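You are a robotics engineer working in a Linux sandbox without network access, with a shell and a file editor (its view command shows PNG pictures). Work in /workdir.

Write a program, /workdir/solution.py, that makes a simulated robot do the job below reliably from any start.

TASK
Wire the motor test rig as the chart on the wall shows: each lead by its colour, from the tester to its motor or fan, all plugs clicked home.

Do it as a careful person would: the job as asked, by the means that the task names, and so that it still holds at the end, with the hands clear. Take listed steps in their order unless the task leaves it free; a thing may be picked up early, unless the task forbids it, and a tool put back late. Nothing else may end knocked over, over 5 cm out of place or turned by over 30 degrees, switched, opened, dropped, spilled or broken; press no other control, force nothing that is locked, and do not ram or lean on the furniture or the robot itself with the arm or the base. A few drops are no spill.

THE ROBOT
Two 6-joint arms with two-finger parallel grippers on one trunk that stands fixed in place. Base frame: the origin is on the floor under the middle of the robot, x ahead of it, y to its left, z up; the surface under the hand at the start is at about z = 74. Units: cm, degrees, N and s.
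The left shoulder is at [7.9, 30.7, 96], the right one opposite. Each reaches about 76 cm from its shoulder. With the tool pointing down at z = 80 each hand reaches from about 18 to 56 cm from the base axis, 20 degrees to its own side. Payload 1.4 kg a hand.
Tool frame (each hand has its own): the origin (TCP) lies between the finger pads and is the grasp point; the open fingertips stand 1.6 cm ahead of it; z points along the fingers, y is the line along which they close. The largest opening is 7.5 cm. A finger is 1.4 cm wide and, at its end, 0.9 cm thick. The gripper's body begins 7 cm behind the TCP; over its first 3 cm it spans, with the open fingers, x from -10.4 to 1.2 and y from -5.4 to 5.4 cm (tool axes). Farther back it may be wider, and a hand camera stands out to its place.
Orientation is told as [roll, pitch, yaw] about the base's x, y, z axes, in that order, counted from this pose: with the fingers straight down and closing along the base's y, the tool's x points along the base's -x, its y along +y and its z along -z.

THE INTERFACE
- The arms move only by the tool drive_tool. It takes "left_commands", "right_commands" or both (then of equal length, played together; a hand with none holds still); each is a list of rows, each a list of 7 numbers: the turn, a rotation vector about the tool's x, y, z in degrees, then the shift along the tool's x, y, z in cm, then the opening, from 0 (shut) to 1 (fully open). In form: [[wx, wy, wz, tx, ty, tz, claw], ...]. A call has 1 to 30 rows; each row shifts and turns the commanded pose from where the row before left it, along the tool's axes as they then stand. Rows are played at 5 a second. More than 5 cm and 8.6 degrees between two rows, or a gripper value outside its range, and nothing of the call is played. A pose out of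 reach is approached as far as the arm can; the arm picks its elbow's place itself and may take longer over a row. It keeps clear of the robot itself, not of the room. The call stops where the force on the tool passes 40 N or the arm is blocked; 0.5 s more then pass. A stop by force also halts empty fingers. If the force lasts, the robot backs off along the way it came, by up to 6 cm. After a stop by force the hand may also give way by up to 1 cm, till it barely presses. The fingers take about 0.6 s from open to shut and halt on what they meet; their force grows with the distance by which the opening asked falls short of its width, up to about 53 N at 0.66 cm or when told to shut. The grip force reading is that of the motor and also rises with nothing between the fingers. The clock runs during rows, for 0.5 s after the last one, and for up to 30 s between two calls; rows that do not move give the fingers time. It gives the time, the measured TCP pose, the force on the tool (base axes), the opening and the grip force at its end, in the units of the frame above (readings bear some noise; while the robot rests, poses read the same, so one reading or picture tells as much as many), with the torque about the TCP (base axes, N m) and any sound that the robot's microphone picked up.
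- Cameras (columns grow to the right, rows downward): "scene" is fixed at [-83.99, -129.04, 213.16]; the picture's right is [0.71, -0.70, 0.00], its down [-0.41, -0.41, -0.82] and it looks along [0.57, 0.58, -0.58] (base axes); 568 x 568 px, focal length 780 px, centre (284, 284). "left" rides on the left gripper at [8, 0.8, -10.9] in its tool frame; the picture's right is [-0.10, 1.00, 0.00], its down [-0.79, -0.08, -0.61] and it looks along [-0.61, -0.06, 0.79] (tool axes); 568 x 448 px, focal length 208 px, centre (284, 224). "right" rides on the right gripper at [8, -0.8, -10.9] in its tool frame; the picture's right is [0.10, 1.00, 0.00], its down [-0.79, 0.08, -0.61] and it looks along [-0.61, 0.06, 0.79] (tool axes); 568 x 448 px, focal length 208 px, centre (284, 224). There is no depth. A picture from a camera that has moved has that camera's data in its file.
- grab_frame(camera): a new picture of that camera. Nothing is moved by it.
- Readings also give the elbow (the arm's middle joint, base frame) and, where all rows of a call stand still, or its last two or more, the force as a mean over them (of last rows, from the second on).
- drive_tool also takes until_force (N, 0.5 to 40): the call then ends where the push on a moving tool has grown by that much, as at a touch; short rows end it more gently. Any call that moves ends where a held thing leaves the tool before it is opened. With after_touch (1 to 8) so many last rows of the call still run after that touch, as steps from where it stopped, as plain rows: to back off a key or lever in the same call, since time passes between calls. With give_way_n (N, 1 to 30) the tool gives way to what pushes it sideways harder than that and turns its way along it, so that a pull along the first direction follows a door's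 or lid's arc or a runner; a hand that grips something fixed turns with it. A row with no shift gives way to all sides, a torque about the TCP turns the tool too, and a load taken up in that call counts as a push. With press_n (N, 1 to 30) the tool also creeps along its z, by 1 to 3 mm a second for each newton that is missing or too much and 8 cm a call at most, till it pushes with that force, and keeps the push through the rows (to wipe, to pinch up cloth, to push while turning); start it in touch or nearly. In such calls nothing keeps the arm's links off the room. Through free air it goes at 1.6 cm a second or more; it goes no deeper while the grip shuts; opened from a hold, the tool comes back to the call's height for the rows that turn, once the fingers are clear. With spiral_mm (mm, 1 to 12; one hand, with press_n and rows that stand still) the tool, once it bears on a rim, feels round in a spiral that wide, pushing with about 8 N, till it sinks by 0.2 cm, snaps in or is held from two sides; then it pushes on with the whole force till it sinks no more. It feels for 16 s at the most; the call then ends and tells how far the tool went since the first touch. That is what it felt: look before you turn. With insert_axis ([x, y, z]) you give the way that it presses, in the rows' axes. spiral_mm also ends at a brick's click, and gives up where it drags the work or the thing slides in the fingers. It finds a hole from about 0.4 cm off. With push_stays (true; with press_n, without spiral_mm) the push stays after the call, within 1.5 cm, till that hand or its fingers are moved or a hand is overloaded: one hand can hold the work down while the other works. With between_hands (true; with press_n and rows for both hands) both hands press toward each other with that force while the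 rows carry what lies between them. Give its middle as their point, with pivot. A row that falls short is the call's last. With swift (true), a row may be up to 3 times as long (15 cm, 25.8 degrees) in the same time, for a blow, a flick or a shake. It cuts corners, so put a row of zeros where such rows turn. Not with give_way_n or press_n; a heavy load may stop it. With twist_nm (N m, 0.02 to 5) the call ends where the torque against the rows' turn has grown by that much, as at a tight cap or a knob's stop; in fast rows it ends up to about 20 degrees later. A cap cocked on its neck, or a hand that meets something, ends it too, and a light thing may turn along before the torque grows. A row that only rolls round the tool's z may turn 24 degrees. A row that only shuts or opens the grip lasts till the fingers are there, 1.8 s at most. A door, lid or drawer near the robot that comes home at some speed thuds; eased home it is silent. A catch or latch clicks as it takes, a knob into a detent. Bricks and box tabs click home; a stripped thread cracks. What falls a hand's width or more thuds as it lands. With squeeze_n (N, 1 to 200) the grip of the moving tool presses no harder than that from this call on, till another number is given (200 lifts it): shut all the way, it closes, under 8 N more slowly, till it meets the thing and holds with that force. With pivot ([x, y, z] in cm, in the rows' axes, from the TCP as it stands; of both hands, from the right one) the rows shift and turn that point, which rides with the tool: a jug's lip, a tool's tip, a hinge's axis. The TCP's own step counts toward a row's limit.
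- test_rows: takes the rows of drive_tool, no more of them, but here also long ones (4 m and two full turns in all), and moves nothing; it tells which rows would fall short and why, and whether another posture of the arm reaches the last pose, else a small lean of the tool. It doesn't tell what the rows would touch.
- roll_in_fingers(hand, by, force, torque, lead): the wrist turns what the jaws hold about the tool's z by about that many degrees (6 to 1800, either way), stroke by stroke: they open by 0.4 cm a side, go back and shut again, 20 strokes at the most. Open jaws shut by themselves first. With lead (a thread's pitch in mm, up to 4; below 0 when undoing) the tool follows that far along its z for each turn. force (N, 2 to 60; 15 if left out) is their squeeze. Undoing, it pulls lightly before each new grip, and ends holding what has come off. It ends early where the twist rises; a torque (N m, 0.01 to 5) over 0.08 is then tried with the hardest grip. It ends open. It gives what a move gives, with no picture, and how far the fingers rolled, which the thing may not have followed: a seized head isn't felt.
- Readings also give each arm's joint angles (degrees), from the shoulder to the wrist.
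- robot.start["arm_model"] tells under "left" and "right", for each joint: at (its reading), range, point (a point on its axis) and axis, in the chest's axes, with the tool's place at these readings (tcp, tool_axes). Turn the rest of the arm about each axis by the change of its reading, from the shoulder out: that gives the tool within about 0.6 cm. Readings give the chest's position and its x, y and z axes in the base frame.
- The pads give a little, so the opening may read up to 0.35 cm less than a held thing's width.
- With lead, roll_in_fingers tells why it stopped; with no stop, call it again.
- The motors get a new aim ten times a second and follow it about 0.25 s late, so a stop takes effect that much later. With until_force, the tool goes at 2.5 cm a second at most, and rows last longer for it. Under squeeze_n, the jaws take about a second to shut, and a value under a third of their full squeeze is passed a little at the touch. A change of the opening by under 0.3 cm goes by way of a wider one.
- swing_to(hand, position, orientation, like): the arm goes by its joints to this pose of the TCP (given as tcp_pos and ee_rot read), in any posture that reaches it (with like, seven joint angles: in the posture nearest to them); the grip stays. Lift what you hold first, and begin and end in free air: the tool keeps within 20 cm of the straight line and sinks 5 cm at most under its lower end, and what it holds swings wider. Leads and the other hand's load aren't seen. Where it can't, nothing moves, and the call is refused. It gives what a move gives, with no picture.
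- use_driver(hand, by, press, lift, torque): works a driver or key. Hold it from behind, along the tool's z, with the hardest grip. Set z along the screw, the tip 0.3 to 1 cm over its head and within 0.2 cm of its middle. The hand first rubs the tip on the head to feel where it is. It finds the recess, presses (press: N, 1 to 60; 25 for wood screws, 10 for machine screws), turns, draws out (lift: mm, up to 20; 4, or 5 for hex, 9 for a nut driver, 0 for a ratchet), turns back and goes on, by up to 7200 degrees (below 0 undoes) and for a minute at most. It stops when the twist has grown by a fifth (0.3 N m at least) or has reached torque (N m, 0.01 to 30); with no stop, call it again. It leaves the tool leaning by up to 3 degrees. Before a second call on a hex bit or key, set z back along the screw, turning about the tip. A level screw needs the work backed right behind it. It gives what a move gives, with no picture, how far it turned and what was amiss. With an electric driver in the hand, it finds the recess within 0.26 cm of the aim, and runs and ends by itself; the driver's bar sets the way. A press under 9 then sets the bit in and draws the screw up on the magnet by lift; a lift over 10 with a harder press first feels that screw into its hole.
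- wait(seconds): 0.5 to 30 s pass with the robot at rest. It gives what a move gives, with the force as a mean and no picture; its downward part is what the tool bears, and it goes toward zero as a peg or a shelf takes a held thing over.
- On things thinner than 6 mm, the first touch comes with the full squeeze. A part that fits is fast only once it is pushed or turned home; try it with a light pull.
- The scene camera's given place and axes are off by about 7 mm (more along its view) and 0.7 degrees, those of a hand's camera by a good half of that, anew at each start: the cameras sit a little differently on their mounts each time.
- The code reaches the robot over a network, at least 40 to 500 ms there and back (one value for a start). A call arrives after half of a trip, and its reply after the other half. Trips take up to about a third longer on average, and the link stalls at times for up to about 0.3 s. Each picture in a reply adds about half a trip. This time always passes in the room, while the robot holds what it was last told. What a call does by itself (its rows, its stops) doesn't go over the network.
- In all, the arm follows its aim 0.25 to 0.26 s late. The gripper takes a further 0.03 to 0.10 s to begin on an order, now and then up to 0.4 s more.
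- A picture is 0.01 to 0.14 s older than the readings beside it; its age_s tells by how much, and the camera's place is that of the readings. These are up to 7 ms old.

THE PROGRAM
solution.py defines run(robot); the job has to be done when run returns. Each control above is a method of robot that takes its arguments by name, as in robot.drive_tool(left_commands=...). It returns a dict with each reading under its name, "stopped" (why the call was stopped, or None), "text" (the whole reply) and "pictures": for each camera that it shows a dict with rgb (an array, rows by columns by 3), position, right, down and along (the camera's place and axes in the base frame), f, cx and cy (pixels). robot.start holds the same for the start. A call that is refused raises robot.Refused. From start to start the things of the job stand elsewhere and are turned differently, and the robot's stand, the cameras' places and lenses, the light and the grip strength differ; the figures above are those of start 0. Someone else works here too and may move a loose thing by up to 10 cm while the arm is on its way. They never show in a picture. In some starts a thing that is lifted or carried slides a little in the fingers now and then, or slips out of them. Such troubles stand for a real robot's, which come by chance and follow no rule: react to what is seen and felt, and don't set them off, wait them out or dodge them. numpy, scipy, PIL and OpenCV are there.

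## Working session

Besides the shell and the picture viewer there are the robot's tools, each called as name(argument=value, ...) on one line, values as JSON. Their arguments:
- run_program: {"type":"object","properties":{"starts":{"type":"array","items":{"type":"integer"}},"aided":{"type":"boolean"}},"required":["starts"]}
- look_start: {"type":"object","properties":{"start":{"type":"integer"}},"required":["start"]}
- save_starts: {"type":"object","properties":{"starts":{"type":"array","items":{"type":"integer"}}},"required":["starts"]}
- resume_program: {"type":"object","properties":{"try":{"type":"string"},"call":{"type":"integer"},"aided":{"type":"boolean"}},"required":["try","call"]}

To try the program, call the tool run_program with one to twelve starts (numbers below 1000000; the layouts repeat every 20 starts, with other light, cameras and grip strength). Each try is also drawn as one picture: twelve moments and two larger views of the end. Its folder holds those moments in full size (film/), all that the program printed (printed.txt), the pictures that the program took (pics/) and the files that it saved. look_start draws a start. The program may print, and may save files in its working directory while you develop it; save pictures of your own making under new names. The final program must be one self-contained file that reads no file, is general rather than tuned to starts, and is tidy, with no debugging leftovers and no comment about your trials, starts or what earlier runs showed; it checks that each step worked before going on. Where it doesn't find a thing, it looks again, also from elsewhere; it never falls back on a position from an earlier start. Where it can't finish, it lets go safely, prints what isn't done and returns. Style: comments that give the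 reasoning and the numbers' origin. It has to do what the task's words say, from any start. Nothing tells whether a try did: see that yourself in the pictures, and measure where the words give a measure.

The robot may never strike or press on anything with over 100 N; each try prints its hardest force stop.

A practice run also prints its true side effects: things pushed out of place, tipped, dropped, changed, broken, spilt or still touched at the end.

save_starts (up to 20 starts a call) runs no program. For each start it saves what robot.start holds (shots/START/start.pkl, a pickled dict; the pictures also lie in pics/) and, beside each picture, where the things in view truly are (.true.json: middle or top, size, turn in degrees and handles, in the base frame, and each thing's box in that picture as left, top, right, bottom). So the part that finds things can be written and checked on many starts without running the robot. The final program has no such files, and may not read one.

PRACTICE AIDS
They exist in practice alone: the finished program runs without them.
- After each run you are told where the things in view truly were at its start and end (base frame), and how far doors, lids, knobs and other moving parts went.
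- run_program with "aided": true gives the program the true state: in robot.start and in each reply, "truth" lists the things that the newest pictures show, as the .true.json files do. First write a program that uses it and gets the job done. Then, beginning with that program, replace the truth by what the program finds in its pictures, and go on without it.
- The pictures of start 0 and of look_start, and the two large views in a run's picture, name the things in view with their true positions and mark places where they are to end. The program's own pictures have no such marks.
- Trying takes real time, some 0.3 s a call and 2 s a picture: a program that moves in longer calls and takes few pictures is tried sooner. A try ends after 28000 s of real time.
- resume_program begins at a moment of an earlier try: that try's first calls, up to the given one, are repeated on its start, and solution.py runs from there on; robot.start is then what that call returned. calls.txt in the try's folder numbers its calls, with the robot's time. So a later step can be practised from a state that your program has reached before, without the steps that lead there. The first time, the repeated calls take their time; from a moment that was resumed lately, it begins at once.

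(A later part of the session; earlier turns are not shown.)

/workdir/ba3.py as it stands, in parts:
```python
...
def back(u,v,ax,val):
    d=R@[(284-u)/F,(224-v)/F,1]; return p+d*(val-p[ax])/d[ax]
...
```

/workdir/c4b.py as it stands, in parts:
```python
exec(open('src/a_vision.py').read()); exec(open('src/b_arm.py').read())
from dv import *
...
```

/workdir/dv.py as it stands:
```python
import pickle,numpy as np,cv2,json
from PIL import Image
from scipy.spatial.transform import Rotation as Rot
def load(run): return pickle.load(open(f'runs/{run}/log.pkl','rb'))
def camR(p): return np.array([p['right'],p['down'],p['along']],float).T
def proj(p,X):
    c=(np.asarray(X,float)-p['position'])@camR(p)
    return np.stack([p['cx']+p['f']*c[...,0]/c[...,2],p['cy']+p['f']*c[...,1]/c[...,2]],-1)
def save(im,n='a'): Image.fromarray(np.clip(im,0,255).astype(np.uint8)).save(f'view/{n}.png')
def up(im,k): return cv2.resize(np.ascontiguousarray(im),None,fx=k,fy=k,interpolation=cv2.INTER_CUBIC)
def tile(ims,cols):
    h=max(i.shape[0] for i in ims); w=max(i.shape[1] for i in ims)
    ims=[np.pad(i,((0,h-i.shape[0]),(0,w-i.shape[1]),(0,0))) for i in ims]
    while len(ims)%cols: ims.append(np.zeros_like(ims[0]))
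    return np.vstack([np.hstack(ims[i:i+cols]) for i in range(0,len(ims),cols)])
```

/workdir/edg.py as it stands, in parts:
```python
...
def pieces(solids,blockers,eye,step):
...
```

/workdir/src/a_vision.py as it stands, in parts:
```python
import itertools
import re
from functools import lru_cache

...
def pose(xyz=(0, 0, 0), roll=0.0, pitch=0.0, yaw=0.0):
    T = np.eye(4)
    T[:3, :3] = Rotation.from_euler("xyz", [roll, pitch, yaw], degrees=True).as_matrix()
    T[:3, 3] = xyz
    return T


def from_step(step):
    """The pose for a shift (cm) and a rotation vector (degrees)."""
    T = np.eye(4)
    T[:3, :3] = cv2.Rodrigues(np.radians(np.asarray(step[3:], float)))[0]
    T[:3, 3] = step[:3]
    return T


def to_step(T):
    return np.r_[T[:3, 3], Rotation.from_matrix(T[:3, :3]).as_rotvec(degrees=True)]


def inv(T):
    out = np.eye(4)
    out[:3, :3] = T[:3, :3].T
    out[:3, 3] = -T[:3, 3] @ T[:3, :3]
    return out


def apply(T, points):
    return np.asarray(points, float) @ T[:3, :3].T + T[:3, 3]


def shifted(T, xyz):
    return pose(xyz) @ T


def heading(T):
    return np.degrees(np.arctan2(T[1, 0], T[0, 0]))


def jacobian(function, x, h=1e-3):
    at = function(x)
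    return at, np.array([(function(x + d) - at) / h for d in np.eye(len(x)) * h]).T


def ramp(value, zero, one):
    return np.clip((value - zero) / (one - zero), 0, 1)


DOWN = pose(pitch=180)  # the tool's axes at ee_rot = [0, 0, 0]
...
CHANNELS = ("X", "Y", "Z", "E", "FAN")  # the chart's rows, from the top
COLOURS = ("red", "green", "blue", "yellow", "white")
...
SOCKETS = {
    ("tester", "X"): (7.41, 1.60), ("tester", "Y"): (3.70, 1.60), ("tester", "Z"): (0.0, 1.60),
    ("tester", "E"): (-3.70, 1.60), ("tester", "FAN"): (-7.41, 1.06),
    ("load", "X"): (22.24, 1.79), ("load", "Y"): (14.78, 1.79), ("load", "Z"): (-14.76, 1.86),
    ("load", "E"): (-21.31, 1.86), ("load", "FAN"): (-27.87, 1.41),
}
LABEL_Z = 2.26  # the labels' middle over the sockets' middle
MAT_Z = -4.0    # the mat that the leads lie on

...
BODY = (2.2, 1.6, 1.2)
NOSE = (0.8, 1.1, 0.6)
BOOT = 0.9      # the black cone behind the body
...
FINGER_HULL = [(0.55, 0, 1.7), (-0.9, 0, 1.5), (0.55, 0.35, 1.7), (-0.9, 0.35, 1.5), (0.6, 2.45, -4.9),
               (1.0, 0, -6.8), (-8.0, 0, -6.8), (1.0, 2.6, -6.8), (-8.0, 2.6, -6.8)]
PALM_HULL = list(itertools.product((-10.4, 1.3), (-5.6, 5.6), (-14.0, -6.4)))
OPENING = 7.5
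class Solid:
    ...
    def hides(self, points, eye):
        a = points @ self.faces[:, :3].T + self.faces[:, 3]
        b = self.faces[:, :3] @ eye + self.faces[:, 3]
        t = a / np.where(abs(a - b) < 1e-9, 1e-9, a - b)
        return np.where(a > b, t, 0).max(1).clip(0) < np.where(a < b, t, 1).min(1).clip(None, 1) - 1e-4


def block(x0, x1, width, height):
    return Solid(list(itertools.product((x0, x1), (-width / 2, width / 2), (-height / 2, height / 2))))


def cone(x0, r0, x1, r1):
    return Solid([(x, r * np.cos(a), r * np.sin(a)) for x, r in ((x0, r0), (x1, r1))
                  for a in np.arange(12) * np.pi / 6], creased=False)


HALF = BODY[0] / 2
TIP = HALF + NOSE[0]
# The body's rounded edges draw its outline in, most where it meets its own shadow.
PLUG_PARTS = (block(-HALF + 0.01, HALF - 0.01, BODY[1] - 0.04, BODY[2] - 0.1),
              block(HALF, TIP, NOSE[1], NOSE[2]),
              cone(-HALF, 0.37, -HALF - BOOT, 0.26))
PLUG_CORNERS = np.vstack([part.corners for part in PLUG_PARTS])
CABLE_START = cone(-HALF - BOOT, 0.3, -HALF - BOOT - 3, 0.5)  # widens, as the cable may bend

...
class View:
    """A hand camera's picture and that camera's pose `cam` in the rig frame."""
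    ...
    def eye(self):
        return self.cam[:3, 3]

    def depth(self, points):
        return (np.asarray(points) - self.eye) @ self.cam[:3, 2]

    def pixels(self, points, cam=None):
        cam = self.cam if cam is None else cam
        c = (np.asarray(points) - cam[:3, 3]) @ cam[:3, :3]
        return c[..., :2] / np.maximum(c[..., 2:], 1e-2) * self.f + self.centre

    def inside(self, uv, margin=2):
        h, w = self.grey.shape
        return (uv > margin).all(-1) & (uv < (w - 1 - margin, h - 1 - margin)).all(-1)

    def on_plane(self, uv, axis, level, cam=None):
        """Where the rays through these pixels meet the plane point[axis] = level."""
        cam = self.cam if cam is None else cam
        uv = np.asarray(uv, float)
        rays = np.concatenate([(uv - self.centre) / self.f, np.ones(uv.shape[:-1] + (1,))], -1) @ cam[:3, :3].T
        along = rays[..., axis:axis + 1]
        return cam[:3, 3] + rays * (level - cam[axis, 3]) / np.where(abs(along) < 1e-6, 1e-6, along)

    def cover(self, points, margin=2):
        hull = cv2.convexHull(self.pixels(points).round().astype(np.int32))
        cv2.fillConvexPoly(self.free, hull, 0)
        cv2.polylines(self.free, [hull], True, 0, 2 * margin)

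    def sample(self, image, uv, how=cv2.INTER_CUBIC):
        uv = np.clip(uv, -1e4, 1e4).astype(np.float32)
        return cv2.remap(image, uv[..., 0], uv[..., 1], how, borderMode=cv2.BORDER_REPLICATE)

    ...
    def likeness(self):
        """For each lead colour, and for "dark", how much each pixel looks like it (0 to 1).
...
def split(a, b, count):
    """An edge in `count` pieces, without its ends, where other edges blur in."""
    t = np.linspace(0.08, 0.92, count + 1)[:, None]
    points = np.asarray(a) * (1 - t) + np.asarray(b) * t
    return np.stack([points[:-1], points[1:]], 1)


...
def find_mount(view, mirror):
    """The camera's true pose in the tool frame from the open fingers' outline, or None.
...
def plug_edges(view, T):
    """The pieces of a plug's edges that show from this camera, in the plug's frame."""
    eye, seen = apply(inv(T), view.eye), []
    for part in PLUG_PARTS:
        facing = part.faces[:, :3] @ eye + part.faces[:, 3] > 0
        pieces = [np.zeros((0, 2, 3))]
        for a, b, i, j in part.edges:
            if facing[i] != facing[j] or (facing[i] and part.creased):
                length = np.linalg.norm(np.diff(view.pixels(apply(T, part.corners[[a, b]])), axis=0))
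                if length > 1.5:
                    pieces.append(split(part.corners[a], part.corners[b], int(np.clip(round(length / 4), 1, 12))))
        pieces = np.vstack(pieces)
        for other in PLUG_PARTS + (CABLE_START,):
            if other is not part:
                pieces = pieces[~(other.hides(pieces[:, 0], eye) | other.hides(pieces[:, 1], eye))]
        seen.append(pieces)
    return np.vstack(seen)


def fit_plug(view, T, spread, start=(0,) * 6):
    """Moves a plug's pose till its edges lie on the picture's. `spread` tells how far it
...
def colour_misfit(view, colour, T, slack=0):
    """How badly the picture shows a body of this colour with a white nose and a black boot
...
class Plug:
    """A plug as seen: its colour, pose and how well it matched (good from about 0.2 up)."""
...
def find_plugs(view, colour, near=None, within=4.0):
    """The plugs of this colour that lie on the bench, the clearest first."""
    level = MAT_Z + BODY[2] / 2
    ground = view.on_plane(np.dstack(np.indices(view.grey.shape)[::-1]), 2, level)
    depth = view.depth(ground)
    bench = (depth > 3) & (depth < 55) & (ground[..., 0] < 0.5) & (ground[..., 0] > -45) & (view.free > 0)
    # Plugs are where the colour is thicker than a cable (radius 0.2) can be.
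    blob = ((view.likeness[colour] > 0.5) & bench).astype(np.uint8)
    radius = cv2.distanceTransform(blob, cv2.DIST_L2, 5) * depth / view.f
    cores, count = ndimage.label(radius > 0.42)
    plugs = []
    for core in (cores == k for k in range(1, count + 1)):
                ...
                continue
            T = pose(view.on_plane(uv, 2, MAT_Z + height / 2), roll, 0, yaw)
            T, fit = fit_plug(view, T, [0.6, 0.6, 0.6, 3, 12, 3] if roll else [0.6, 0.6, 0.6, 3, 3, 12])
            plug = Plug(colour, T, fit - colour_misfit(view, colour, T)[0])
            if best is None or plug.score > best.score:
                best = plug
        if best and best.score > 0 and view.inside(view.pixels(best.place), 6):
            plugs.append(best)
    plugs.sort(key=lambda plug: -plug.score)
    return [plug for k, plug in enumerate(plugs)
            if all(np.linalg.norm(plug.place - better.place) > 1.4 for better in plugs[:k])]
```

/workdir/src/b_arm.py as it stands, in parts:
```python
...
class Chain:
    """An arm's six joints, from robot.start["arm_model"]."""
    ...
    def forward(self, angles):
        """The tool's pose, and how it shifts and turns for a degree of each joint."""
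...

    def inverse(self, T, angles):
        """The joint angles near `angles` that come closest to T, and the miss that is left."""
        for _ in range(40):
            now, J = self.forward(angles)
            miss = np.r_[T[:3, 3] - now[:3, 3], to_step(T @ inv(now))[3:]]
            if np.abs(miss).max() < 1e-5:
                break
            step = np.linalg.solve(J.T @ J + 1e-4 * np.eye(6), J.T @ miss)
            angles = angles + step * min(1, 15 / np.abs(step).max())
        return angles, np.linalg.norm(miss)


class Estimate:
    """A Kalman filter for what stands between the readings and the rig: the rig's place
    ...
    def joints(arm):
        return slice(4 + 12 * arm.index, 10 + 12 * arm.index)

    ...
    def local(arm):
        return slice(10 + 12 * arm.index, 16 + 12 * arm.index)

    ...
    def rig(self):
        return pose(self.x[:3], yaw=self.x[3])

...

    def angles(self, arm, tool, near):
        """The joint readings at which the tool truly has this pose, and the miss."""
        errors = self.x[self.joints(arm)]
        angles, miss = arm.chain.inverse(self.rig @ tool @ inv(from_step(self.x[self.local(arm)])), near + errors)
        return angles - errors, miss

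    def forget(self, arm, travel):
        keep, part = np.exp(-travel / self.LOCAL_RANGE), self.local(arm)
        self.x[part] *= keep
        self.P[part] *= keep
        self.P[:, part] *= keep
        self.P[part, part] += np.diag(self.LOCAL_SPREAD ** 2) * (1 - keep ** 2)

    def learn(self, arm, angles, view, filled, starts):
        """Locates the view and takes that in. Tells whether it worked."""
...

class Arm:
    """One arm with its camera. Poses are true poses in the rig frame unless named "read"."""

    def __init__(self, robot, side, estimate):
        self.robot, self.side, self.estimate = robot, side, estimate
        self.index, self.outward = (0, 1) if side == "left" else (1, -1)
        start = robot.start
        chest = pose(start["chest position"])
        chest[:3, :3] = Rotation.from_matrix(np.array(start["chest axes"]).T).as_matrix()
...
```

```bash
cd /workdir && python3 - <<'E'
s=open('src/a_vision.py').read()
s=s.replace("import itertools\nimport re\nfrom functools","import itertools\nfrom collections import Counter, namedtuple\nfrom functools")
s=s.replace("MAT_Z = -4.0    # the mat","MAT_Z = -4.05   # the mat")
s=s.replace('''def jacobian(''','''def level(T):
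    return pose(T[:3, 3], yaw=heading(T))


def dip(T):
    """By how many degrees the x axis points down."""
    return -np.degrees(np.arcsin(T[2, 0]))


def wrap(degrees):
    return (degrees + 180) % 360 - 180


def jacobian(''')
s=s.replace('''                if length > 1.5:
                    pieces.append(split(part.corners[a], part.corners[b], int(np.clip(round(length / 4), 1, 12))))''',
'''                # A crease shows at the middle of the rounding, inside the sharp corner.
                inward = 0.025 * (part.faces[i, :3] + part.faces[j, :3]) * (facing[i] == facing[j])
                if length > 1.5:
                    pieces.append(split(*(part.corners[[a, b]] - inward), int(np.clip(round(length / 4), 1, 12))))''')
s=s.replace("BODY[1] - 0.04, BODY[2] - 0.1)","BODY[1] - 0.03, BODY[2] - 0.1)")
s=s.replace("    level = MAT_Z + BODY[2] / 2\n    ground = view.on_plane(np.dstack(np.indices(view.grey.shape)[::-1]), 2, level)","    ground = view.on_plane(np.dstack(np.indices(view.grey.shape)[::-1]), 2, LYING_Z)")
s=s.replace("TIP = HALF + NOSE[0]\n","TIP = HALF + NOSE[0]\nLYING_Z = MAT_Z + BODY[2] / 2\n")
s+='''

def follow_plug(view, plug, spread):
    """A plug that was seen a moment ago, in a new view; None if it is gone."""
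    _, uv = colour_misfit(view, plug.colour, plug.T, int(0.6 * view.f / view.depth(plug.place)) + 1)
    ray = np.r_[(uv - view.centre) / view.f, 1]
    centred = shifted(plug.T, apply(view.cam, ray * view.depth(plug.place)) - plug.place)
    T, fit = max((fit_plug(view, plug.T, spread, to_step(inv(plug.T) @ start)) for start in (plug.T, centred)),
                 key=lambda result: result[1])
    return Plug(plug.colour, T, fit) if fit > 0.3 and colour_share(view, plug.colour, T) > 0.3 else None


def colour_share(view, colour, T):
    """How much of the body's outline at pose T is filled with this colour."""
    inner = np.array(list(itertools.product(np.linspace(-0.42, 0.42, 5), repeat=3))) * BODY
    return view.sample(view.likeness[colour], view.pixels(apply(T, inner))[None], cv2.INTER_LINEAR).mean()


def clutter(views, points, colours=COLOURS, plug=None):
    """The share of these places that leads of these colours take up, by the nearest view that
    shows most of them past the hand and past `plug`; None if none does."""
    for view in sorted(views, key=lambda view: np.linalg.norm(view.eye - points.mean(0))):
        uv = view.pixels(points)[None]
        seen = view.inside(uv) & (view.sample(view.free, uv, cv2.INTER_NEAREST) > 0)
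        if seen.mean() > 0.7:
            if plug:
                own = inv(plug.T)
                seen &= ~PLUG_ROOM.hides(apply(own, points), apply(own, view.eye))
            taken = np.max([view.sample(view.likeness[colour], uv, cv2.INTER_LINEAR) for colour in colours], 0)
            return ((taken > 0.5) & seen).sum() / max(seen.sum(), 0.3 * len(points))
    return None


# --------------------------------------------------------------------------
# The chart
# --------------------------------------------------------------------------


def read_chart(view):
    """The lead colour of each of the chart's rows, or None.

    Each row has a level bar in its lead's colour from the tester's socket to the load of the
    same name. The four dyed bars are found by colour; the white one fills the gap that they
    leave in the even spacing, or else shows as a light line between two dark ones at an end."""
    step = 0.15
    y, z = np.meshgrid(np.arange(40, -40, -step), np.arange(42, -8, -step))
    uv = view.pixels(np.stack([0 * y + WALL_X, y, z], -1))
    seen = view.inside(uv) & (view.sample(view.free, uv, cv2.INTER_NEAREST) > 0)
    seen &= view.on_plane(uv, 0, 0.0)[..., 2] > RIG_TOP  # lower rays show the rig and the leads
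    dyed = [colour for colour in COLOURS if colour != "white"]
    bars = np.array([cv2.blur(view.sample(view.likeness[colour], uv, cv2.INTER_LINEAR) * seen, (7, 3))
                     for colour in dyed])
    columns = np.flatnonzero((bars.max(1) > 0.35).all(0))
    if len(columns) * step < 2:
        return None
    rows = bars.argmax(1)[:, columns]
    middle = np.median(rows, 1)
    gaps = np.diff(np.sort(middle))
    spacing = np.median(gaps)
    if not 2 < spacing * step < 7 or abs(gaps / spacing - np.round(gaps / spacing)).max() > 0.25:
        return None
    slots = np.round((middle - middle.min()) / spacing).astype(int)
    if slots.max() == 3:
        grey, across = view.sample(view.grey, uv), np.round(np.linspace(-0.25, 0.25, 15) * spacing).astype(int)
        line = []
        for slot in (-1, 4):
            at = np.round(rows.mean(0) + (slot - 1.5) * np.ptp(middle) / 3).astype(int) + across[:, None]
            at = at.clip(0, len(grey) - 1)
            if seen[at, columns].all(0).mean() < 0.3:
                return None
            profile = np.median(grey[at, columns][:, seen[at, columns].all(0)], 1)
            line.append(profile[5:10].max() - max(profile[:6].min(), profile[9:].min()))
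        if abs(line[0] - line[1]) < 3:
            return None
        slots += line[0] > line[1]
    if slots.max() > 4 or len(set(slots)) < 4:
        return None
    named = dict(zip(slots, dyed))
    return {channel: named.get(slot, "white") for slot, channel in enumerate(CHANNELS)}
'''
s=s.replace("MAT_Z = -4.05   # the mat that the leads lie on\n","MAT_Z = -4.05   # the mat that the leads lie on\nRIG_TOP = 3.7   # the top of the tester and of the motors' plates\nWALL_X = 18.0   # the wall with the chart; only the scale of the chart's picture depends on it\n")
s=s.replace("CABLE_START = cone(","PLUG_ROOM = block(-HALF - 0.15, TIP + 0.15, BODY[1] + 0.3, BODY[2] + 0.3)\nCABLE_START = cone(")
open('src/a_vision.py','w').write(s)

s=open('src/b_arm.py').read()
s=s.replace('''    def inverse(self, T, angles):
        """The joint angles near `angles` that come closest to T, and the miss that is left."""
        for _ in range(40):''','''    def inverse(self, T, angles=None):
        """The joint angles that come closest to T, and the miss that is left. The search starts
        at `angles`, or in the usual posture: turned toward T, elbow up, wrist straight."""
        if angles is None:
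            dx, dy, _ = T[:3, 3] - apply(self.chest, self.points[0])
            toward = np.degrees(np.arctan2(dy, dx))
            angles = np.array([toward, 30, 110, 20, 90, wrap(toward - heading(T @ pose(yaw=90)) + 90)])
        for _ in range(30):''')
s=s.replace('''    def angles(self, arm, tool, near):
        """The joint readings at which the tool truly has this pose, and the miss."""
        errors = self.x[self.joints(arm)]
        angles, miss = arm.chain.inverse(self.rig @ tool @ inv(from_step(self.x[self.local(arm)])), near + errors)
        return angles - errors, miss''','''    def angles(self, arm, tool):
        """The joint readings at which the tool truly has this pose, and the miss."""
        angles, miss = arm.chain.inverse(self.rig @ tool @ inv(from_step(self.x[self.local(arm)])))
        return angles - self.x[self.joints(arm)], miss''')
i=s.index('class Arm:')
s=s[:i]+'''class Setback(Exception):
    """A step didn't work; the job goes on from a new look."""


class Arm:
    """One arm with its camera. Poses are true poses in the rig frame unless named "read"."""

    def __init__(self, robot, side, estimate):
        self.robot, self.side, self.estimate = robot, side, estimate
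        self.index, self.outward = (0, 1) if side == "left" else (1, -1)
        start = robot.start
        chest = pose(start["chest position"])
        chest[:3, :3] = Rotation.from_matrix(np.array(start["chest axes"]).T).as_matrix()
        self.chain = Chain(start["arm_model"][side], chest)
        self.snaps = 0
        self.take(start)
        self.command = self.seen_from = self.read
        self.claw = 1.0
        self.given_mount = self.mount = inv(self.read) @ self.camera_of(start["pictures"][side])
        self.calibrated = False

    @staticmethod
    def camera_of(picture):
        T = pose(picture["position"])
        T[:3, :3] = Rotation.from_matrix(np.array([picture[key] for key in ("right", "down", "along")]).T).as_matrix()
        return T

    def listen(self, reply):
        self.snaps += any(word in str(reply.get("heard", "")) for word in ("snap", "click"))
        return reply

    def take(self, reply):
        self.listen(reply)
        self.width = reply[self.side + "_width"]
        self.angles = np.array(reply[self.side + "_joint angles"], float)[self.chain.used]
        self.set_read(pose(reply[self.side + "_tcp_pos"], *reply[self.side + "_ee_rot"]) @ DOWN)

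    def set_read(self, read):
        self.read = read
        self.angles, _ = self.chain.inverse(read, self.angles)  # finer than the joints' own readings

    @property
    def tool(self):
        return self.estimate.tool(self, self.angles)

    def read_for(self, tool):
        angles, miss = self.estimate.angles(self, tool)
        return self.chain.forward(angles)[0] if miss < 0.01 else self.estimate.rig @ tool

    def strain(self, *tools):
        """0 for poses well within reach, up to 1 near a joint's limit or with the arm
        stretched (where the hand can't be steered finely), and infinite beyond."""
        worst = 0
        for tool in tools:
            angles, miss = self.estimate.angles(self, tool)
            room = np.minimum(angles - self.chain.limits[:, 0], self.chain.limits[:, 1] - angles)
            room[2] = min(room[2], angles[2] - 35)  # under 35 degrees the elbow is nearly straight
            if miss > 0.01 or room.min() < 3:
                return np.inf
            worst = max(worst, ramp(room.min(), 18, 3))
        return worst

    def rows(self, goals, step, turn):
        """Rows from the commanded pose along straight lines through these read poses."""
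        rows, start = [], self.command
        for goal in goals:
            rotation, shift = to_step(inv(start) @ goal)[3:], goal[:3, 3] - start[:3, 3]
            count = int(max(1, np.ceil(np.linalg.norm(shift) / step), np.ceil(np.linalg.norm(rotation) / turn)))
            for _ in range(count):
                row = np.r_[shift / count @ start[:3, :3], rotation / count]
                rows.append([*row[3:].tolist(), *row[:3].tolist(), self.claw])
                start = start @ from_step(row)
        return rows

    def can_go(self, *goals):
        """Whether the arm gets through these poses without meeting the robot or a limit."""
        rows = self.rows([self.read_for(goal) for goal in goals], 30, 60)
        return "fall short" not in self.robot.test_rows(**{self.side + "_commands": rows})["text"]

    def drive(self, rows, **options):
        """Plays rows and keeps track of the commanded pose. Tells whether all went through."""
        for first in range(0, len(rows), 30):
            part = rows[first:first + 30]
            reply = self.robot.drive_tool(**{self.side + "_commands": part}, **options)
            self.take(reply)
            for row in part:
                self.command = self.command @ from_step(row[3:6] + row[:3])
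            if reply["stopped"] or "out of reach" in reply["text"] or "measured one" in reply["text"]:
                self.command = self.read
                return False
        return True

    def go_read(self, *goals, step=3.0, turn=6.0, **options):
        return self.drive(self.rows(goals, step, turn), **options)

    def go(self, *goals, **options):
        return self.go_read(*map(self.read_for, goals), **options)

    def nudge(self, goal, **options):
        """Moves the command by what the tool is short of the goal, which makes up for friction."""
        return self.go_read(self.command @ inv(self.read) @ self.read_for(goal), step=1.0, **options)

    def grip(self, opening):
        self.claw = opening / OPENING
        self.drive([[0, 0, 0, 0, 0, 0, self.claw]])

    def press(self, force, **options):
        """Presses toward the sockets. Tells whether a latch was heard."""
        before = self.snaps
        self.drive([[0, 0, 0, 0, 0, 0, self.claw]] * 8, press_n=force, insert_axis=self.tool[0, :3].tolist(), **options)
        self.command = self.read
        return self.snaps > before

    def picture(self):
        return self.listen(self.robot.grab_frame(camera=self.side))["pictures"][self.side]

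    def calibrate(self):
        """Finds the camera's true mount from the fully open fingers."""
        self.take(self.robot.wait(seconds=0.5))
        picture = self.picture()
        self.given_mount = inv(self.read) @ self.camera_of(picture)
        mount = find_mount(View(picture, self.given_mount), -self.outward)
        self.calibrated = mount is not None
        self.mount = mount if self.calibrated else self.given_mount

    def look(self, filled=(), held=None, starts=((0, 0, 0, 0),)):
        """A new view, located by the rig's labels where they show."""
        picture = self.picture()
        self.set_read(self.camera_of(picture) @ inv(self.given_mount))
        moved = to_step(inv(self.seen_from) @ self.read)
        self.estimate.forget(self, 0.5 + np.linalg.norm(moved[:3]) + np.linalg.norm(moved[3:]) / 2)
        self.seen_from = self.read
        tool = self.tool
        view = View(picture, tool @ self.mount)
        for side in (1, -1):
            view.cover(apply(tool, (np.array(FINGER_HULL) + (0, self.width / 2, 0)) * (1, side, 1)))
        view.cover(apply(tool, PALM_HULL))
        if held is not None:
            view.cover(apply(tool @ held, PLUG_CORNERS))
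        self.estimate.learn(self, self.angles, view, filled, starts)
        return view
'''
open('src/b_arm.py','w').write(s)
E
cat > src/c_job.py <<'E'


# --------------------------------------------------------------------------
# How the hand holds a plug
# --------------------------------------------------------------------------

# The corners (tool x, z) with which a finger touches things: its tip, then the steps of its
# sloping edge. The first step stands 3.3 cm out, more than a plug's body is long.
FINGER_CORNERS = np.array([(0.45, 0, 1.68), (-0.8, 0, 1.55), (-3.3, 0, 0.55), (-5.2, 0, -1.6), (-7.1, 0, -3.7)])
# So a plug only gets home if it is held at its rear by fingers that lean toward the socket.
# At 50 degrees that step is 2.55 cm ahead of the TCP and stays 0.35 cm behind the body's
# front; a few degrees more would bring the camera down onto the leads on the mat.
PLUGGING_LEAN, PLUGGING_BACK = 50.0, 1.8
LOW, HIGH = 0.2, 0.5   # fingertips over the mat: on a clear mat, and clearing a cable (0.4 thick)
READY = 2.7            # opening round a plug; it fits between the tester's plugs, 3.7 cm apart
HOVER = 6.0            # over the grasp: the fingertips clear plugs that are in their sockets
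SNAG = 18              # N, above the friction in the force readings: a cable has caught


def hold(lean, back, gap):
    """The tool's pose in the frame of a lying plug: leaning toward its nose, the TCP `back`
    behind its middle and the fingers' lowest point `gap` over its underside."""
    T = pose((-back, 0, 0), pitch=-lean) @ DOWN
    return shifted(T, (0, 0, gap - BODY[2] / 2 - apply(T, FINGER_CORNERS)[:, 2].min()))


def hand_points():
    """Points on the outside of the ready hand, with its camera, in the tool frame."""
    fingers = [corner + (0, y, 0) for corner in FINGER_CORNERS for y in np.linspace(-1, 1, 3) * (2.5 - corner[2] / 4)]
    palm = itertools.product(np.linspace(-10.4, 1.2, 4), np.linspace(-5.4, 5.4, 4), (-7, -10))
    camera = itertools.product((6.8, 9.2), (-2, 2), (-9.7, -12.1))
    return np.array([*fingers, *palm, *camera])


HAND_POINTS = hand_points()


def meets_rig(tool, filled):
    """Whether the hand would touch the rig (its board reaches from y = -32.5 to 27, the
    motors' pulleys to z = 6.5, the fan to 8.8) or a plug in its socket; with 4 mm to spare."""
    x, y, z = apply(tool, HAND_POINTS).T
    top = np.where(abs(y - SOCKETS["load", "FAN"][0]) < 3.5, 8.8, np.where(x > 1, 6.5, RIG_TOP))
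    hit = (x > -0.4) & (y > -33) & (y < 27.5) & (z < top + 0.4)
    for socket in filled:
        hit |= (x > -BODY[0] - BOOT - 0.4) & (abs(y - SOCKETS[socket][0]) < 1.2) & (z < 1)
    return hit.any()


def area(T, xs, ys, z):
    return apply(T, list(itertools.product(np.arange(*xs, 0.15), np.arange(*ys, 0.15), [z])))


def at_socket(socket, gap, height=0.0):
    """A plug's pose with its tip `gap` before a socket."""
    return pose((-TIP - gap, SOCKETS[socket][0], height))


class Grasp(namedtuple("Grasp", "arm plug lean back turn")):
    """A way to take a lying plug; with `turn` = 180 the hand faces its tail."""

    def tool(self, T, gap=HIGH):
        return level(T) @ pose(yaw=self.turn) @ hold(self.lean, self.back, gap)

    def crowding(self, views):
        """The share of the fingers' way down that other things lie in."""
        T = level(self.plug.T) @ pose(yaw=self.turn)
        x = apply(hold(self.lean, self.back, 0), FINGER_CORNERS[0])[0]
        beside = np.vstack([area(T, (x - 0.9, x + 1.3), ys, -0.3) for ys in ((1.0, 2.2), (-2.2, -1.0))])
        others = [colour for colour in COLOURS if colour != self.plug.colour]
        return ((clutter(views, beside, plug=self.plug) or 0)
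                + (clutter(views, area(T, (max(x - 0.9, -1), min(x + 1.3, 0.9)), (-0.6, 0.6), 0.6), others) or 0))


# --------------------------------------------------------------------------
# The job
# --------------------------------------------------------------------------

# Poses in the base frame for the left arm; the right arm's are their mirror images.
PARKED = (27, 46, 100, 0)                              # x, y, z and lean
FIRST_LOOKS = ((33, 12, 95, 30), (33, 26, 93, 35), (35, 2, 95, 35), (31, 18, 98, 20))
LOOKOUTS = ((32, 16, 92, 5), (36, 3, 91, 15), (31, 32, 92, 0), (37, 24, 90, 20), (27, 8, 95, -12), (27, 26, 95, -12))
PATIENCE = 12  # setbacks after which a lead is given up


class Job:
    def __init__(self, robot):
        self.estimate = Estimate()
        self.arms = [Arm(robot, side, self.estimate) for side in ("left", "right")]
        self.active = None
        self.chart = {}                                  # channel: colour
        self.filled = set()                              # sockets with their plug clicked home
        self.loose = {colour: [] for colour in COLOURS}  # plugs as last seen
        self.setbacks = Counter()
        self.failed = []                                 # grasps that didn't work

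    def open_sockets(self, colour):
        return [socket for socket in SOCKETS if self.chart[socket[1]] == colour and socket not in self.filled]

    def unfinished(self):
        return [colour for colour in self.chart.values() if self.open_sockets(colour)]

    # ---- moving about and looking

    def station(self, arm, place):
        x, y, z, lean = place
        return arm.go_read(pose((x, y * arm.outward, z), pitch=-lean) @ DOWN)

    def rise(self, arm):
        """Straight up, till the hand is over the rig and the leads."""
        if arm.tool[2, 3] < RIG_TOP:
            arm.go(shifted(arm.tool, (-0.5, 0, RIG_TOP + 2 - arm.tool[2, 3])))

    def use(self, arm):
        """Makes this the working arm; the other waits at its side."""
        if arm is self.active:
            return
        other = self.arms[1 - arm.index]
        self.rise(other)
        self.station(other, PARKED)
        self.active = arm
        for place in ((32, 14, 96, 10), (30, 28, 92, 0), (34, 4, 90, 0)):
            if not arm.calibrated:
                arm.claw = 1.0
                self.station(arm, place)
                arm.calibrate()

    def look(self, arm, **options):
        view = arm.look(self.filled, **options)
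        for socket in self.filled:
            view.cover(apply(at_socket(socket, -NOSE[0]), PLUG_PARTS[0].corners))
        return view

    def begin(self):
        """Finds the rig and reads the chart."""
        guesses = [(dx, 0, 0, yaw) for yaw in (0, -8, 8) for dx in (0, -4, 4)]
        found = False
        for arm, place in itertools.product(self.arms[::-1], FIRST_LOOKS):
            self.use(arm)
            self.station(arm, place)
            view = self.look(arm, starts=guesses[:1] if found else guesses)
            found |= view.located
            self.chart = (read_chart(view) if view.located else None) or {}
            if self.chart:
                return
        raise Setback("the chart couldn't be read" if found else "the rig wasn't found")

    def survey(self, colours):
        """Looks from one place after another till all loose plugs of these colours are seen.
        Gives the views."""
        last = [apply(self.estimate.rig, plug.place) for colour in colours for plug in self.loose[colour]]

        def effort(lookout):
            arm, place = lookout
            off = np.mean([abs(y - place[1] * arm.outward) for _, y, _ in last] or [0])
            return 6 * LOOKOUTS.index(place) + off + 12 * (arm is not self.active)

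        lookouts, views = list(itertools.product(self.arms, LOOKOUTS)), []
        self.loose.update({colour: [] for colour in colours})
        while lookouts and any(sum(plug.score > 0.2 for plug in self.loose[colour]) < len(self.open_sockets(colour))
                               for colour in colours):
            arm, place = min(lookouts, key=effort)
            lookouts.remove((arm, place))
            self.use(arm)
            self.rise(arm)
            arm.claw = 1.0
            self.station(arm, place)
            views.append(self.look(arm))
            for colour in colours:
                plugs = distinct(self.loose[colour] + find_plugs(views[-1], colour), 2.5)
                self.loose[colour] = plugs[:len(self.open_sockets(colour))]
        return views

    # ---- choosing

    def next_colour(self):
        """The lead to work on: one that is half done, else the one that won't hang over other
        loose plugs, and of those the nearest to the rig. Leads that gave trouble wait."""
        def rank(colour):
            lanes = [SOCKETS[socket][0] for socket in self.open_sockets(colour)]
            covered = sum(plug.place[0] > -13 and abs(plug.place[1] - y) < 2.5 for y in lanes
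                          for other in self.unfinished() if other != colour for plug in self.loose[other])
            nearest = max([plug.place[0] for plug in self.loose[colour]] or [-99])
            return self.setbacks[colour] // 3, len(lanes), covered - nearest / 10

        return min((colour for colour in self.unfinished() if self.setbacks[colour] < PATIENCE), key=rank, default=None)

    def grasp_cost(self, grasp, views):
        tool = grasp.tool(grasp.plug.T)
        if meets_rig(tool, self.filled):
            return np.inf
        tried = sum(np.linalg.norm(old.plug.place - grasp.plug.place) < 2
                    and 1 + (abs(old.lean - grasp.lean) < 5) + (abs(old.tool(old.plug.T) - tool)[:3, 3].max() < 0.4)
                    for old in self.failed)
        return (grasp.arm.strain(tool, shifted(tool, (0, 0, HOVER))) + 6 * grasp.crowding(views) + 0.7 * tried
                + 0.2 * (grasp.arm is not self.active))

    def ways_to_plug(self, colour, views):
        """(cost, grasp, socket) for each plug that one arm could take straight to a socket."""
        plugs, sockets = self.loose[colour], self.open_sockets(colour)
        for arm, plug, socket in itertools.product(self.arms, plugs, sockets):
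            if plug.on_side or abs(dip(plug.T)) > 15:
                continue
            grasp = Grasp(arm, plug, PLUGGING_LEAN, PLUGGING_BACK, 0)
            cost = self.grasp_cost(grasp, views) + arm.strain(grasp.tool(at_socket(socket, -NOSE[0] - 1)))
            # The lead stays untwisted if its left plug goes to its left socket and if no plug
            # passes over the other.
            y, goal = plug.place[1], SOCKETS[socket][0]
            for partner, its_socket in itertools.product(set(plugs) - {plug}, set(sockets) - {socket}):
                cost += 0.3 * ((partner.place[1] - y) * (SOCKETS[its_socket][0] - goal) < 0)
                cost += 0.5 * ((partner.place[1] - y) * (partner.place[1] - goal) < 0)
            yield cost, grasp, socket

    def ways_to_shift(self, colour, views):
        """(cost, grasp, None) for taking a plug from above to lay it down better."""
        for arm, plug, turn, lean, ahead in itertools.product(self.arms, self.loose[colour], (0, 180),
                                                              (40, 20, 0, -18), (0, 0.6, -0.6)):
            pad = apply(hold(lean, 0, 0), (-0.15, 0, 1.15))[0]  # the middle of the part that grips
            grasp = Grasp(arm, plug, lean, pad - ahead, turn)
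            swing = abs(wrap(heading(plug.T) + turn))
            yield (2 + self.grasp_cost(grasp, views) + 0.3 * abs(ahead) + abs(lean - 25) / 100 + swing / 300
                   + turn / 180), grasp, None

    def landing(self, arm, colour, held, views, start=()):
        """A pose from which the plug in the hand drops onto a clear spot, facing the rig, where it
        can be taken for plugging; None if the arm can't get to any. `start`: poses on the way."""
        here = (start[-1] if start else arm.tool) @ held
        sockets = self.open_sockets(colour)
        anchors = [SOCKETS[socket][0] for socket in self.filled if self.chart[socket[1]] == colour]
        others = [other for other in COLOURS if other != colour]
        spots = []
        for x, y in itertools.product(np.arange(-6, -19, -2), np.arange(-34, 31, 2)):
            if any(np.hypot(x, y - anchor) > 26 for anchor in anchors):  # a lead is 38 cm long
                continue
            T = pose((x, y, LYING_Z))
            room = area(T, (-4, 2.5), (-2.6, 2.6), -0.4)[::5]
            busy, own = clutter(views, room, others), clutter(views, room, [colour])
            cost = (0.4 if busy is None else 10 * busy + 3 * own) + np.linalg.norm(T[:2, 3] - here[:2, 3]) / 60
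            cost += min(abs(y - SOCKETS[socket][0]) for socket in sockets) / 30
            cost += sum(x > -13 and abs(y - SOCKETS[socket][0]) < 3.5 for socket in self.filled)
            # The camera is 15.3 cm behind a plug that is taken for plugging; the robot ends at x = 20.
            cost += 1.5 * ramp(apply(self.estimate.rig, T[:3, 3])[0], 38.5, 36) + ramp(x, -10, -18)
            spots.append((cost, T))
        on_side = abs(here[2, 1]) > abs(here[2, 2])
        # A plug on its side tips over beyond 37 degrees. It is tried to both sides in turn, as the
        # cable's twist may work against one. The hand may also lean more, to stay off the rig.
        roll = (50 if self.setbacks[colour] % 2 else -50) * on_side
        upright = inv(level(here)) @ here
        for yaw in (0, 45, -45, 90, -90, 135, -135):
            tests = 0
            for (_, T), tilt in itertools.product(sorted(spots, key=lambda spot: spot[0])[:40], (0, 20)):
                lift = 0.15 + 0.015 * tilt + 0.9 * on_side
                tool = shifted(T, (0, 0, lift)) @ pose(roll=roll, yaw=yaw) @ upright @ inv(held)
                tool = shifted(pose(T[:3, 3]) @ pose(pitch=-tilt) @ pose(-T[:3, 3]) @ tool, (0, 0, 0))
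                if meets_rig(tool, self.filled) or apply(tool, HAND_POINTS)[:, 2].min() < MAT_Z + 0.2:
                    continue
                if arm.strain(tool) < 1:
                    tests += 1
                    if arm.can_go(*start, shifted(tool, (0, 0, HOVER)), tool):
                        return tool
                if tests == 6:
                    break
        return None

    # ---- handling

    def pick(self, grasp):
        """Takes the plug, steering by the hand's camera. Gives its pose in the tool frame."""
        arm, plug = grasp.arm, grasp.plug
        arm.claw = (READY + 0.6) / OPENING
        above = shifted(grasp.tool(plug.T), (0, 0, HOVER))
        if not arm.go(shifted(above, (0, 0, 3)), above):
            self.failed.append(grasp)
            raise Setback("the hand didn't get over the plug")
        view = self.look(arm)
        there = find_plugs(view, plug.colour, plug.place, 3.0)
        seen = min(there, key=lambda other: np.linalg.norm(other.place - plug.place), default=None)
        seen = follow_plug(view, seen or plug, [0.4, 0.4, 0.4, 6, 6, 6])
        if not seen or seen.on_side != plug.on_side or abs(wrap(heading(seen.T) - heading(plug.T))) > 25:
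            raise Setback("the plug isn't where it was")
        grasp = grasp._replace(plug=seen)
        gap = LOW if grasp.lean == PLUGGING_LEAN and grasp.crowding([view]) < 0.03 else HIGH
        for height in (1.6, 0, 0, 0):
            goal = shifted(grasp.tool(seen.T, gap), (0, 0, height))
            arm.claw = READY / OPENING
            arrived = arm.nudge(goal)
            seen = follow_plug(self.look(arm), seen, [0.2, 0.2, 0.2, 2, 1, 3])
            if not (arrived and seen):
                self.failed.append(grasp)
                raise Setback("the plug was lost from sight" if arrived else "the hand didn't get down to the plug")
            off = apply(inv(grasp.tool(seen.T, gap) @ inv(hold(grasp.lean, grasp.back, gap))), arm.tool[:3, 3])
            off -= hold(grasp.lean, grasp.back, gap)[:3, 3]
            if (abs(off) < (0.17, 0.35, 0.17)).all() or (height == 0 and off[2] > 0.3):  # there, or on a cable
                break
        # The pads put the plug in their middle and square to them; it keeps its height and its dip,
        # which counts only beyond the few degrees that a picture can tell.
        lying = level(seen.T) @ pose(pitch=dip(seen.T) * (abs(dip(seen.T)) > 5), roll=90 * seen.on_side)
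        held = inv(arm.tool) @ lying
        held[1, 3] = 0
        square = inv(hold(grasp.lean, 0, 0)) @ pose(yaw=grasp.turn)
        held[:3, :3] = (square @ pose(pitch=dip(square.T @ held)) @ pose(roll=90 * seen.on_side))[:3, :3]
        arm.grip(0)
        # The pads give, so the opening reads 0.1 to 0.2 cm less than the body's width.
        if not -0.33 < arm.width - BODY[2 if seen.on_side else 1] < 0.05:
            self.failed.append(grasp)
            raise Setback("the fingers didn't close on the plug alone")
        return held

    def carry(self, arm, *goals):
        width = arm.width
        through = arm.go(*goals, until_force=SNAG)
        if arm.width < width - 0.3:
            raise Setback("the plug slipped out")
        return through

    def let_go(self, arm):
        """Opens the hand, with a plug in it only just over the mat, and lifts it clear."""
        if arm.claw == 0 and arm.width > 0.8:
            tool = shifted(arm.tool, (-2 * (arm.tool[0, 3] > -6), 0, 0))
            arm.go(tool, shifted(tool, (0, 0, min(0, MAT_Z + 0.8 - apply(tool, HAND_POINTS)[:, 2].min()))),
                   until_force=SNAG)
        if arm.claw < READY / OPENING:
            arm.grip(READY)
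        self.rise(arm)

    def shift(self, grasp, views):
        """Lays a plug down where it can be taken for plugging."""
        arm = grasp.arm
        held = self.pick(grasp)
        self.carry(arm, shifted(arm.tool, (0, 0, HOVER)))
        tool = self.landing(arm, grasp.plug.colour, held, views)
        if tool is None or not self.carry(arm, shifted(tool, (0, 0, HOVER)), tool):
            self.failed.append(grasp)
            raise Setback("the plug couldn't be taken to a better place")
        self.loose[grasp.plug.colour] = [Plug(grasp.plug.colour, tool @ held, 1)]
        arm.grip(READY)
        self.rise(arm)

    def check_hold(self, arm, colour, held):
        """Looks at the rig and at the plug in the hand. Gives the plug's pose in the tool frame."""
        view = self.look(arm, held=held)
        tool = view.cam @ inv(arm.mount)
        T, fit = fit_plug(view, tool @ held, [0.06, 0.1, 0.2, 1, 0.5, 1])
        if fit < 0.35 or np.linalg.norm(T[:3, 3] - (tool @ held)[:3, 3]) > 0.3:
            slides = itertools.product((0, -0.4, 0.4), (0, -0.25, -0.5, 0.25), (0, 10, -10, 20, -20))
            T, fit = max((fit_plug(view, tool @ held, [0.3, 0.1, 0.4, 1, 12, 1], (x, 0, z, 0, pitch, 0))
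                          for x, z, pitch in slides), key=lambda result: result[1])
            if fit < 0.35 or abs(dip(inv(tool @ held) @ T)) > 12:
                raise Setback("the plug has slid in the fingers")
        return inv(tool) @ T

    def plug_in(self, grasp, socket):
        arm, colour = grasp.arm, grasp.plug.colour
        taken = held = self.pick(grasp)
        # Over the plugs that are in already, then down in front of the socket.
        if not self.carry(arm, shifted(arm.tool, (-0.5, 0, HOVER)), at_socket(socket, 3.5, 2.5) @ inv(held),
                          at_socket(socket, 2.5) @ inv(held)):
            self.failed.append(grasp)
            raise Setback("the lead caught on the way")
        for aim in (0.0, 0.15, -0.2):
            for gap in (1.0, 0.25):
                held = self.check_hold(arm, colour, taken)
                arm.nudge(at_socket(socket, gap, aim) @ inv(held))
            if self.seat(arm, socket, held):
                self.filled.add(socket)
                self.release(arm)
                return
            arm.go(at_socket(socket, 1.5) @ inv(held), step=1.0)
            if arm.width < 1.2:
                raise Setback("the plug slipped out")
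        raise Setback("the plug didn't go in")

    def seat(self, arm, socket, held):
        """Presses the plug home. The mouth leads it in from about 3 mm off and the latch takes
        about 15 N. Tells whether the latch was heard."""
        if arm.press(22, spiral_mm=4):
            return True
        if apply(arm.tool @ held, (TIP, 0, 0))[0] < 0.45:
            return False  # on the rim
        if arm.press(28):
            return True
        # It is in but not latched: the fingers meet the rig first. They take it farther back.
        return self.press_again(arm, socket, (arm.tool @ held)[0, 3])

    def press_again(self, arm, socket, x):
        """Takes a plug that sticks in its socket, with its middle at `x`, and presses it home."""
        T = pose((x, SOCKETS[socket][0], 0))
        arm.grip(READY - 0.4)
        goal = T @ hold(PLUGGING_LEAN + 5, PLUGGING_BACK + 0.1, 0)
        arm.go(goal)
        self.look(arm)
        arm.nudge(goal)
        arm.grip(0)
        return arm.width > 1.2 and arm.press(28)

    def release(self, arm):
        arm.grip(READY - 0.3)
        self.rise(arm)

    def work_on(self, colour):
        """One step for this lead: a plug into its socket or, failing that, to a better place."""
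        views = self.survey([colour])
        if not self.loose[colour]:
            raise Setback("no loose plug is to be seen")
        ways = sorted(self.ways_to_plug(colour, views), key=lambda way: way[0])
        easy = [way for way in ways if way[0] < 2]
        for options in (lambda: easy, lambda: ways[len(easy):] + list(self.ways_to_shift(colour, views))):
            for cost, grasp, socket in sorted(options(), key=lambda way: way[0])[:40]:
                if cost == np.inf:
                    break
                self.use(grasp.arm)
                # Tried 6 mm nearer to the robot, as the closer look may move the goal.
                tool = shifted(grasp.tool(grasp.plug.T), (-0.6, 0, 0))
                way = [shifted(tool, (0, 0, HOVER + 3)), tool, shifted(tool, (-0.5, 0, HOVER))]
                if socket and grasp.arm.can_go(*way, grasp.tool(at_socket(socket, 3.5, 2.5)),
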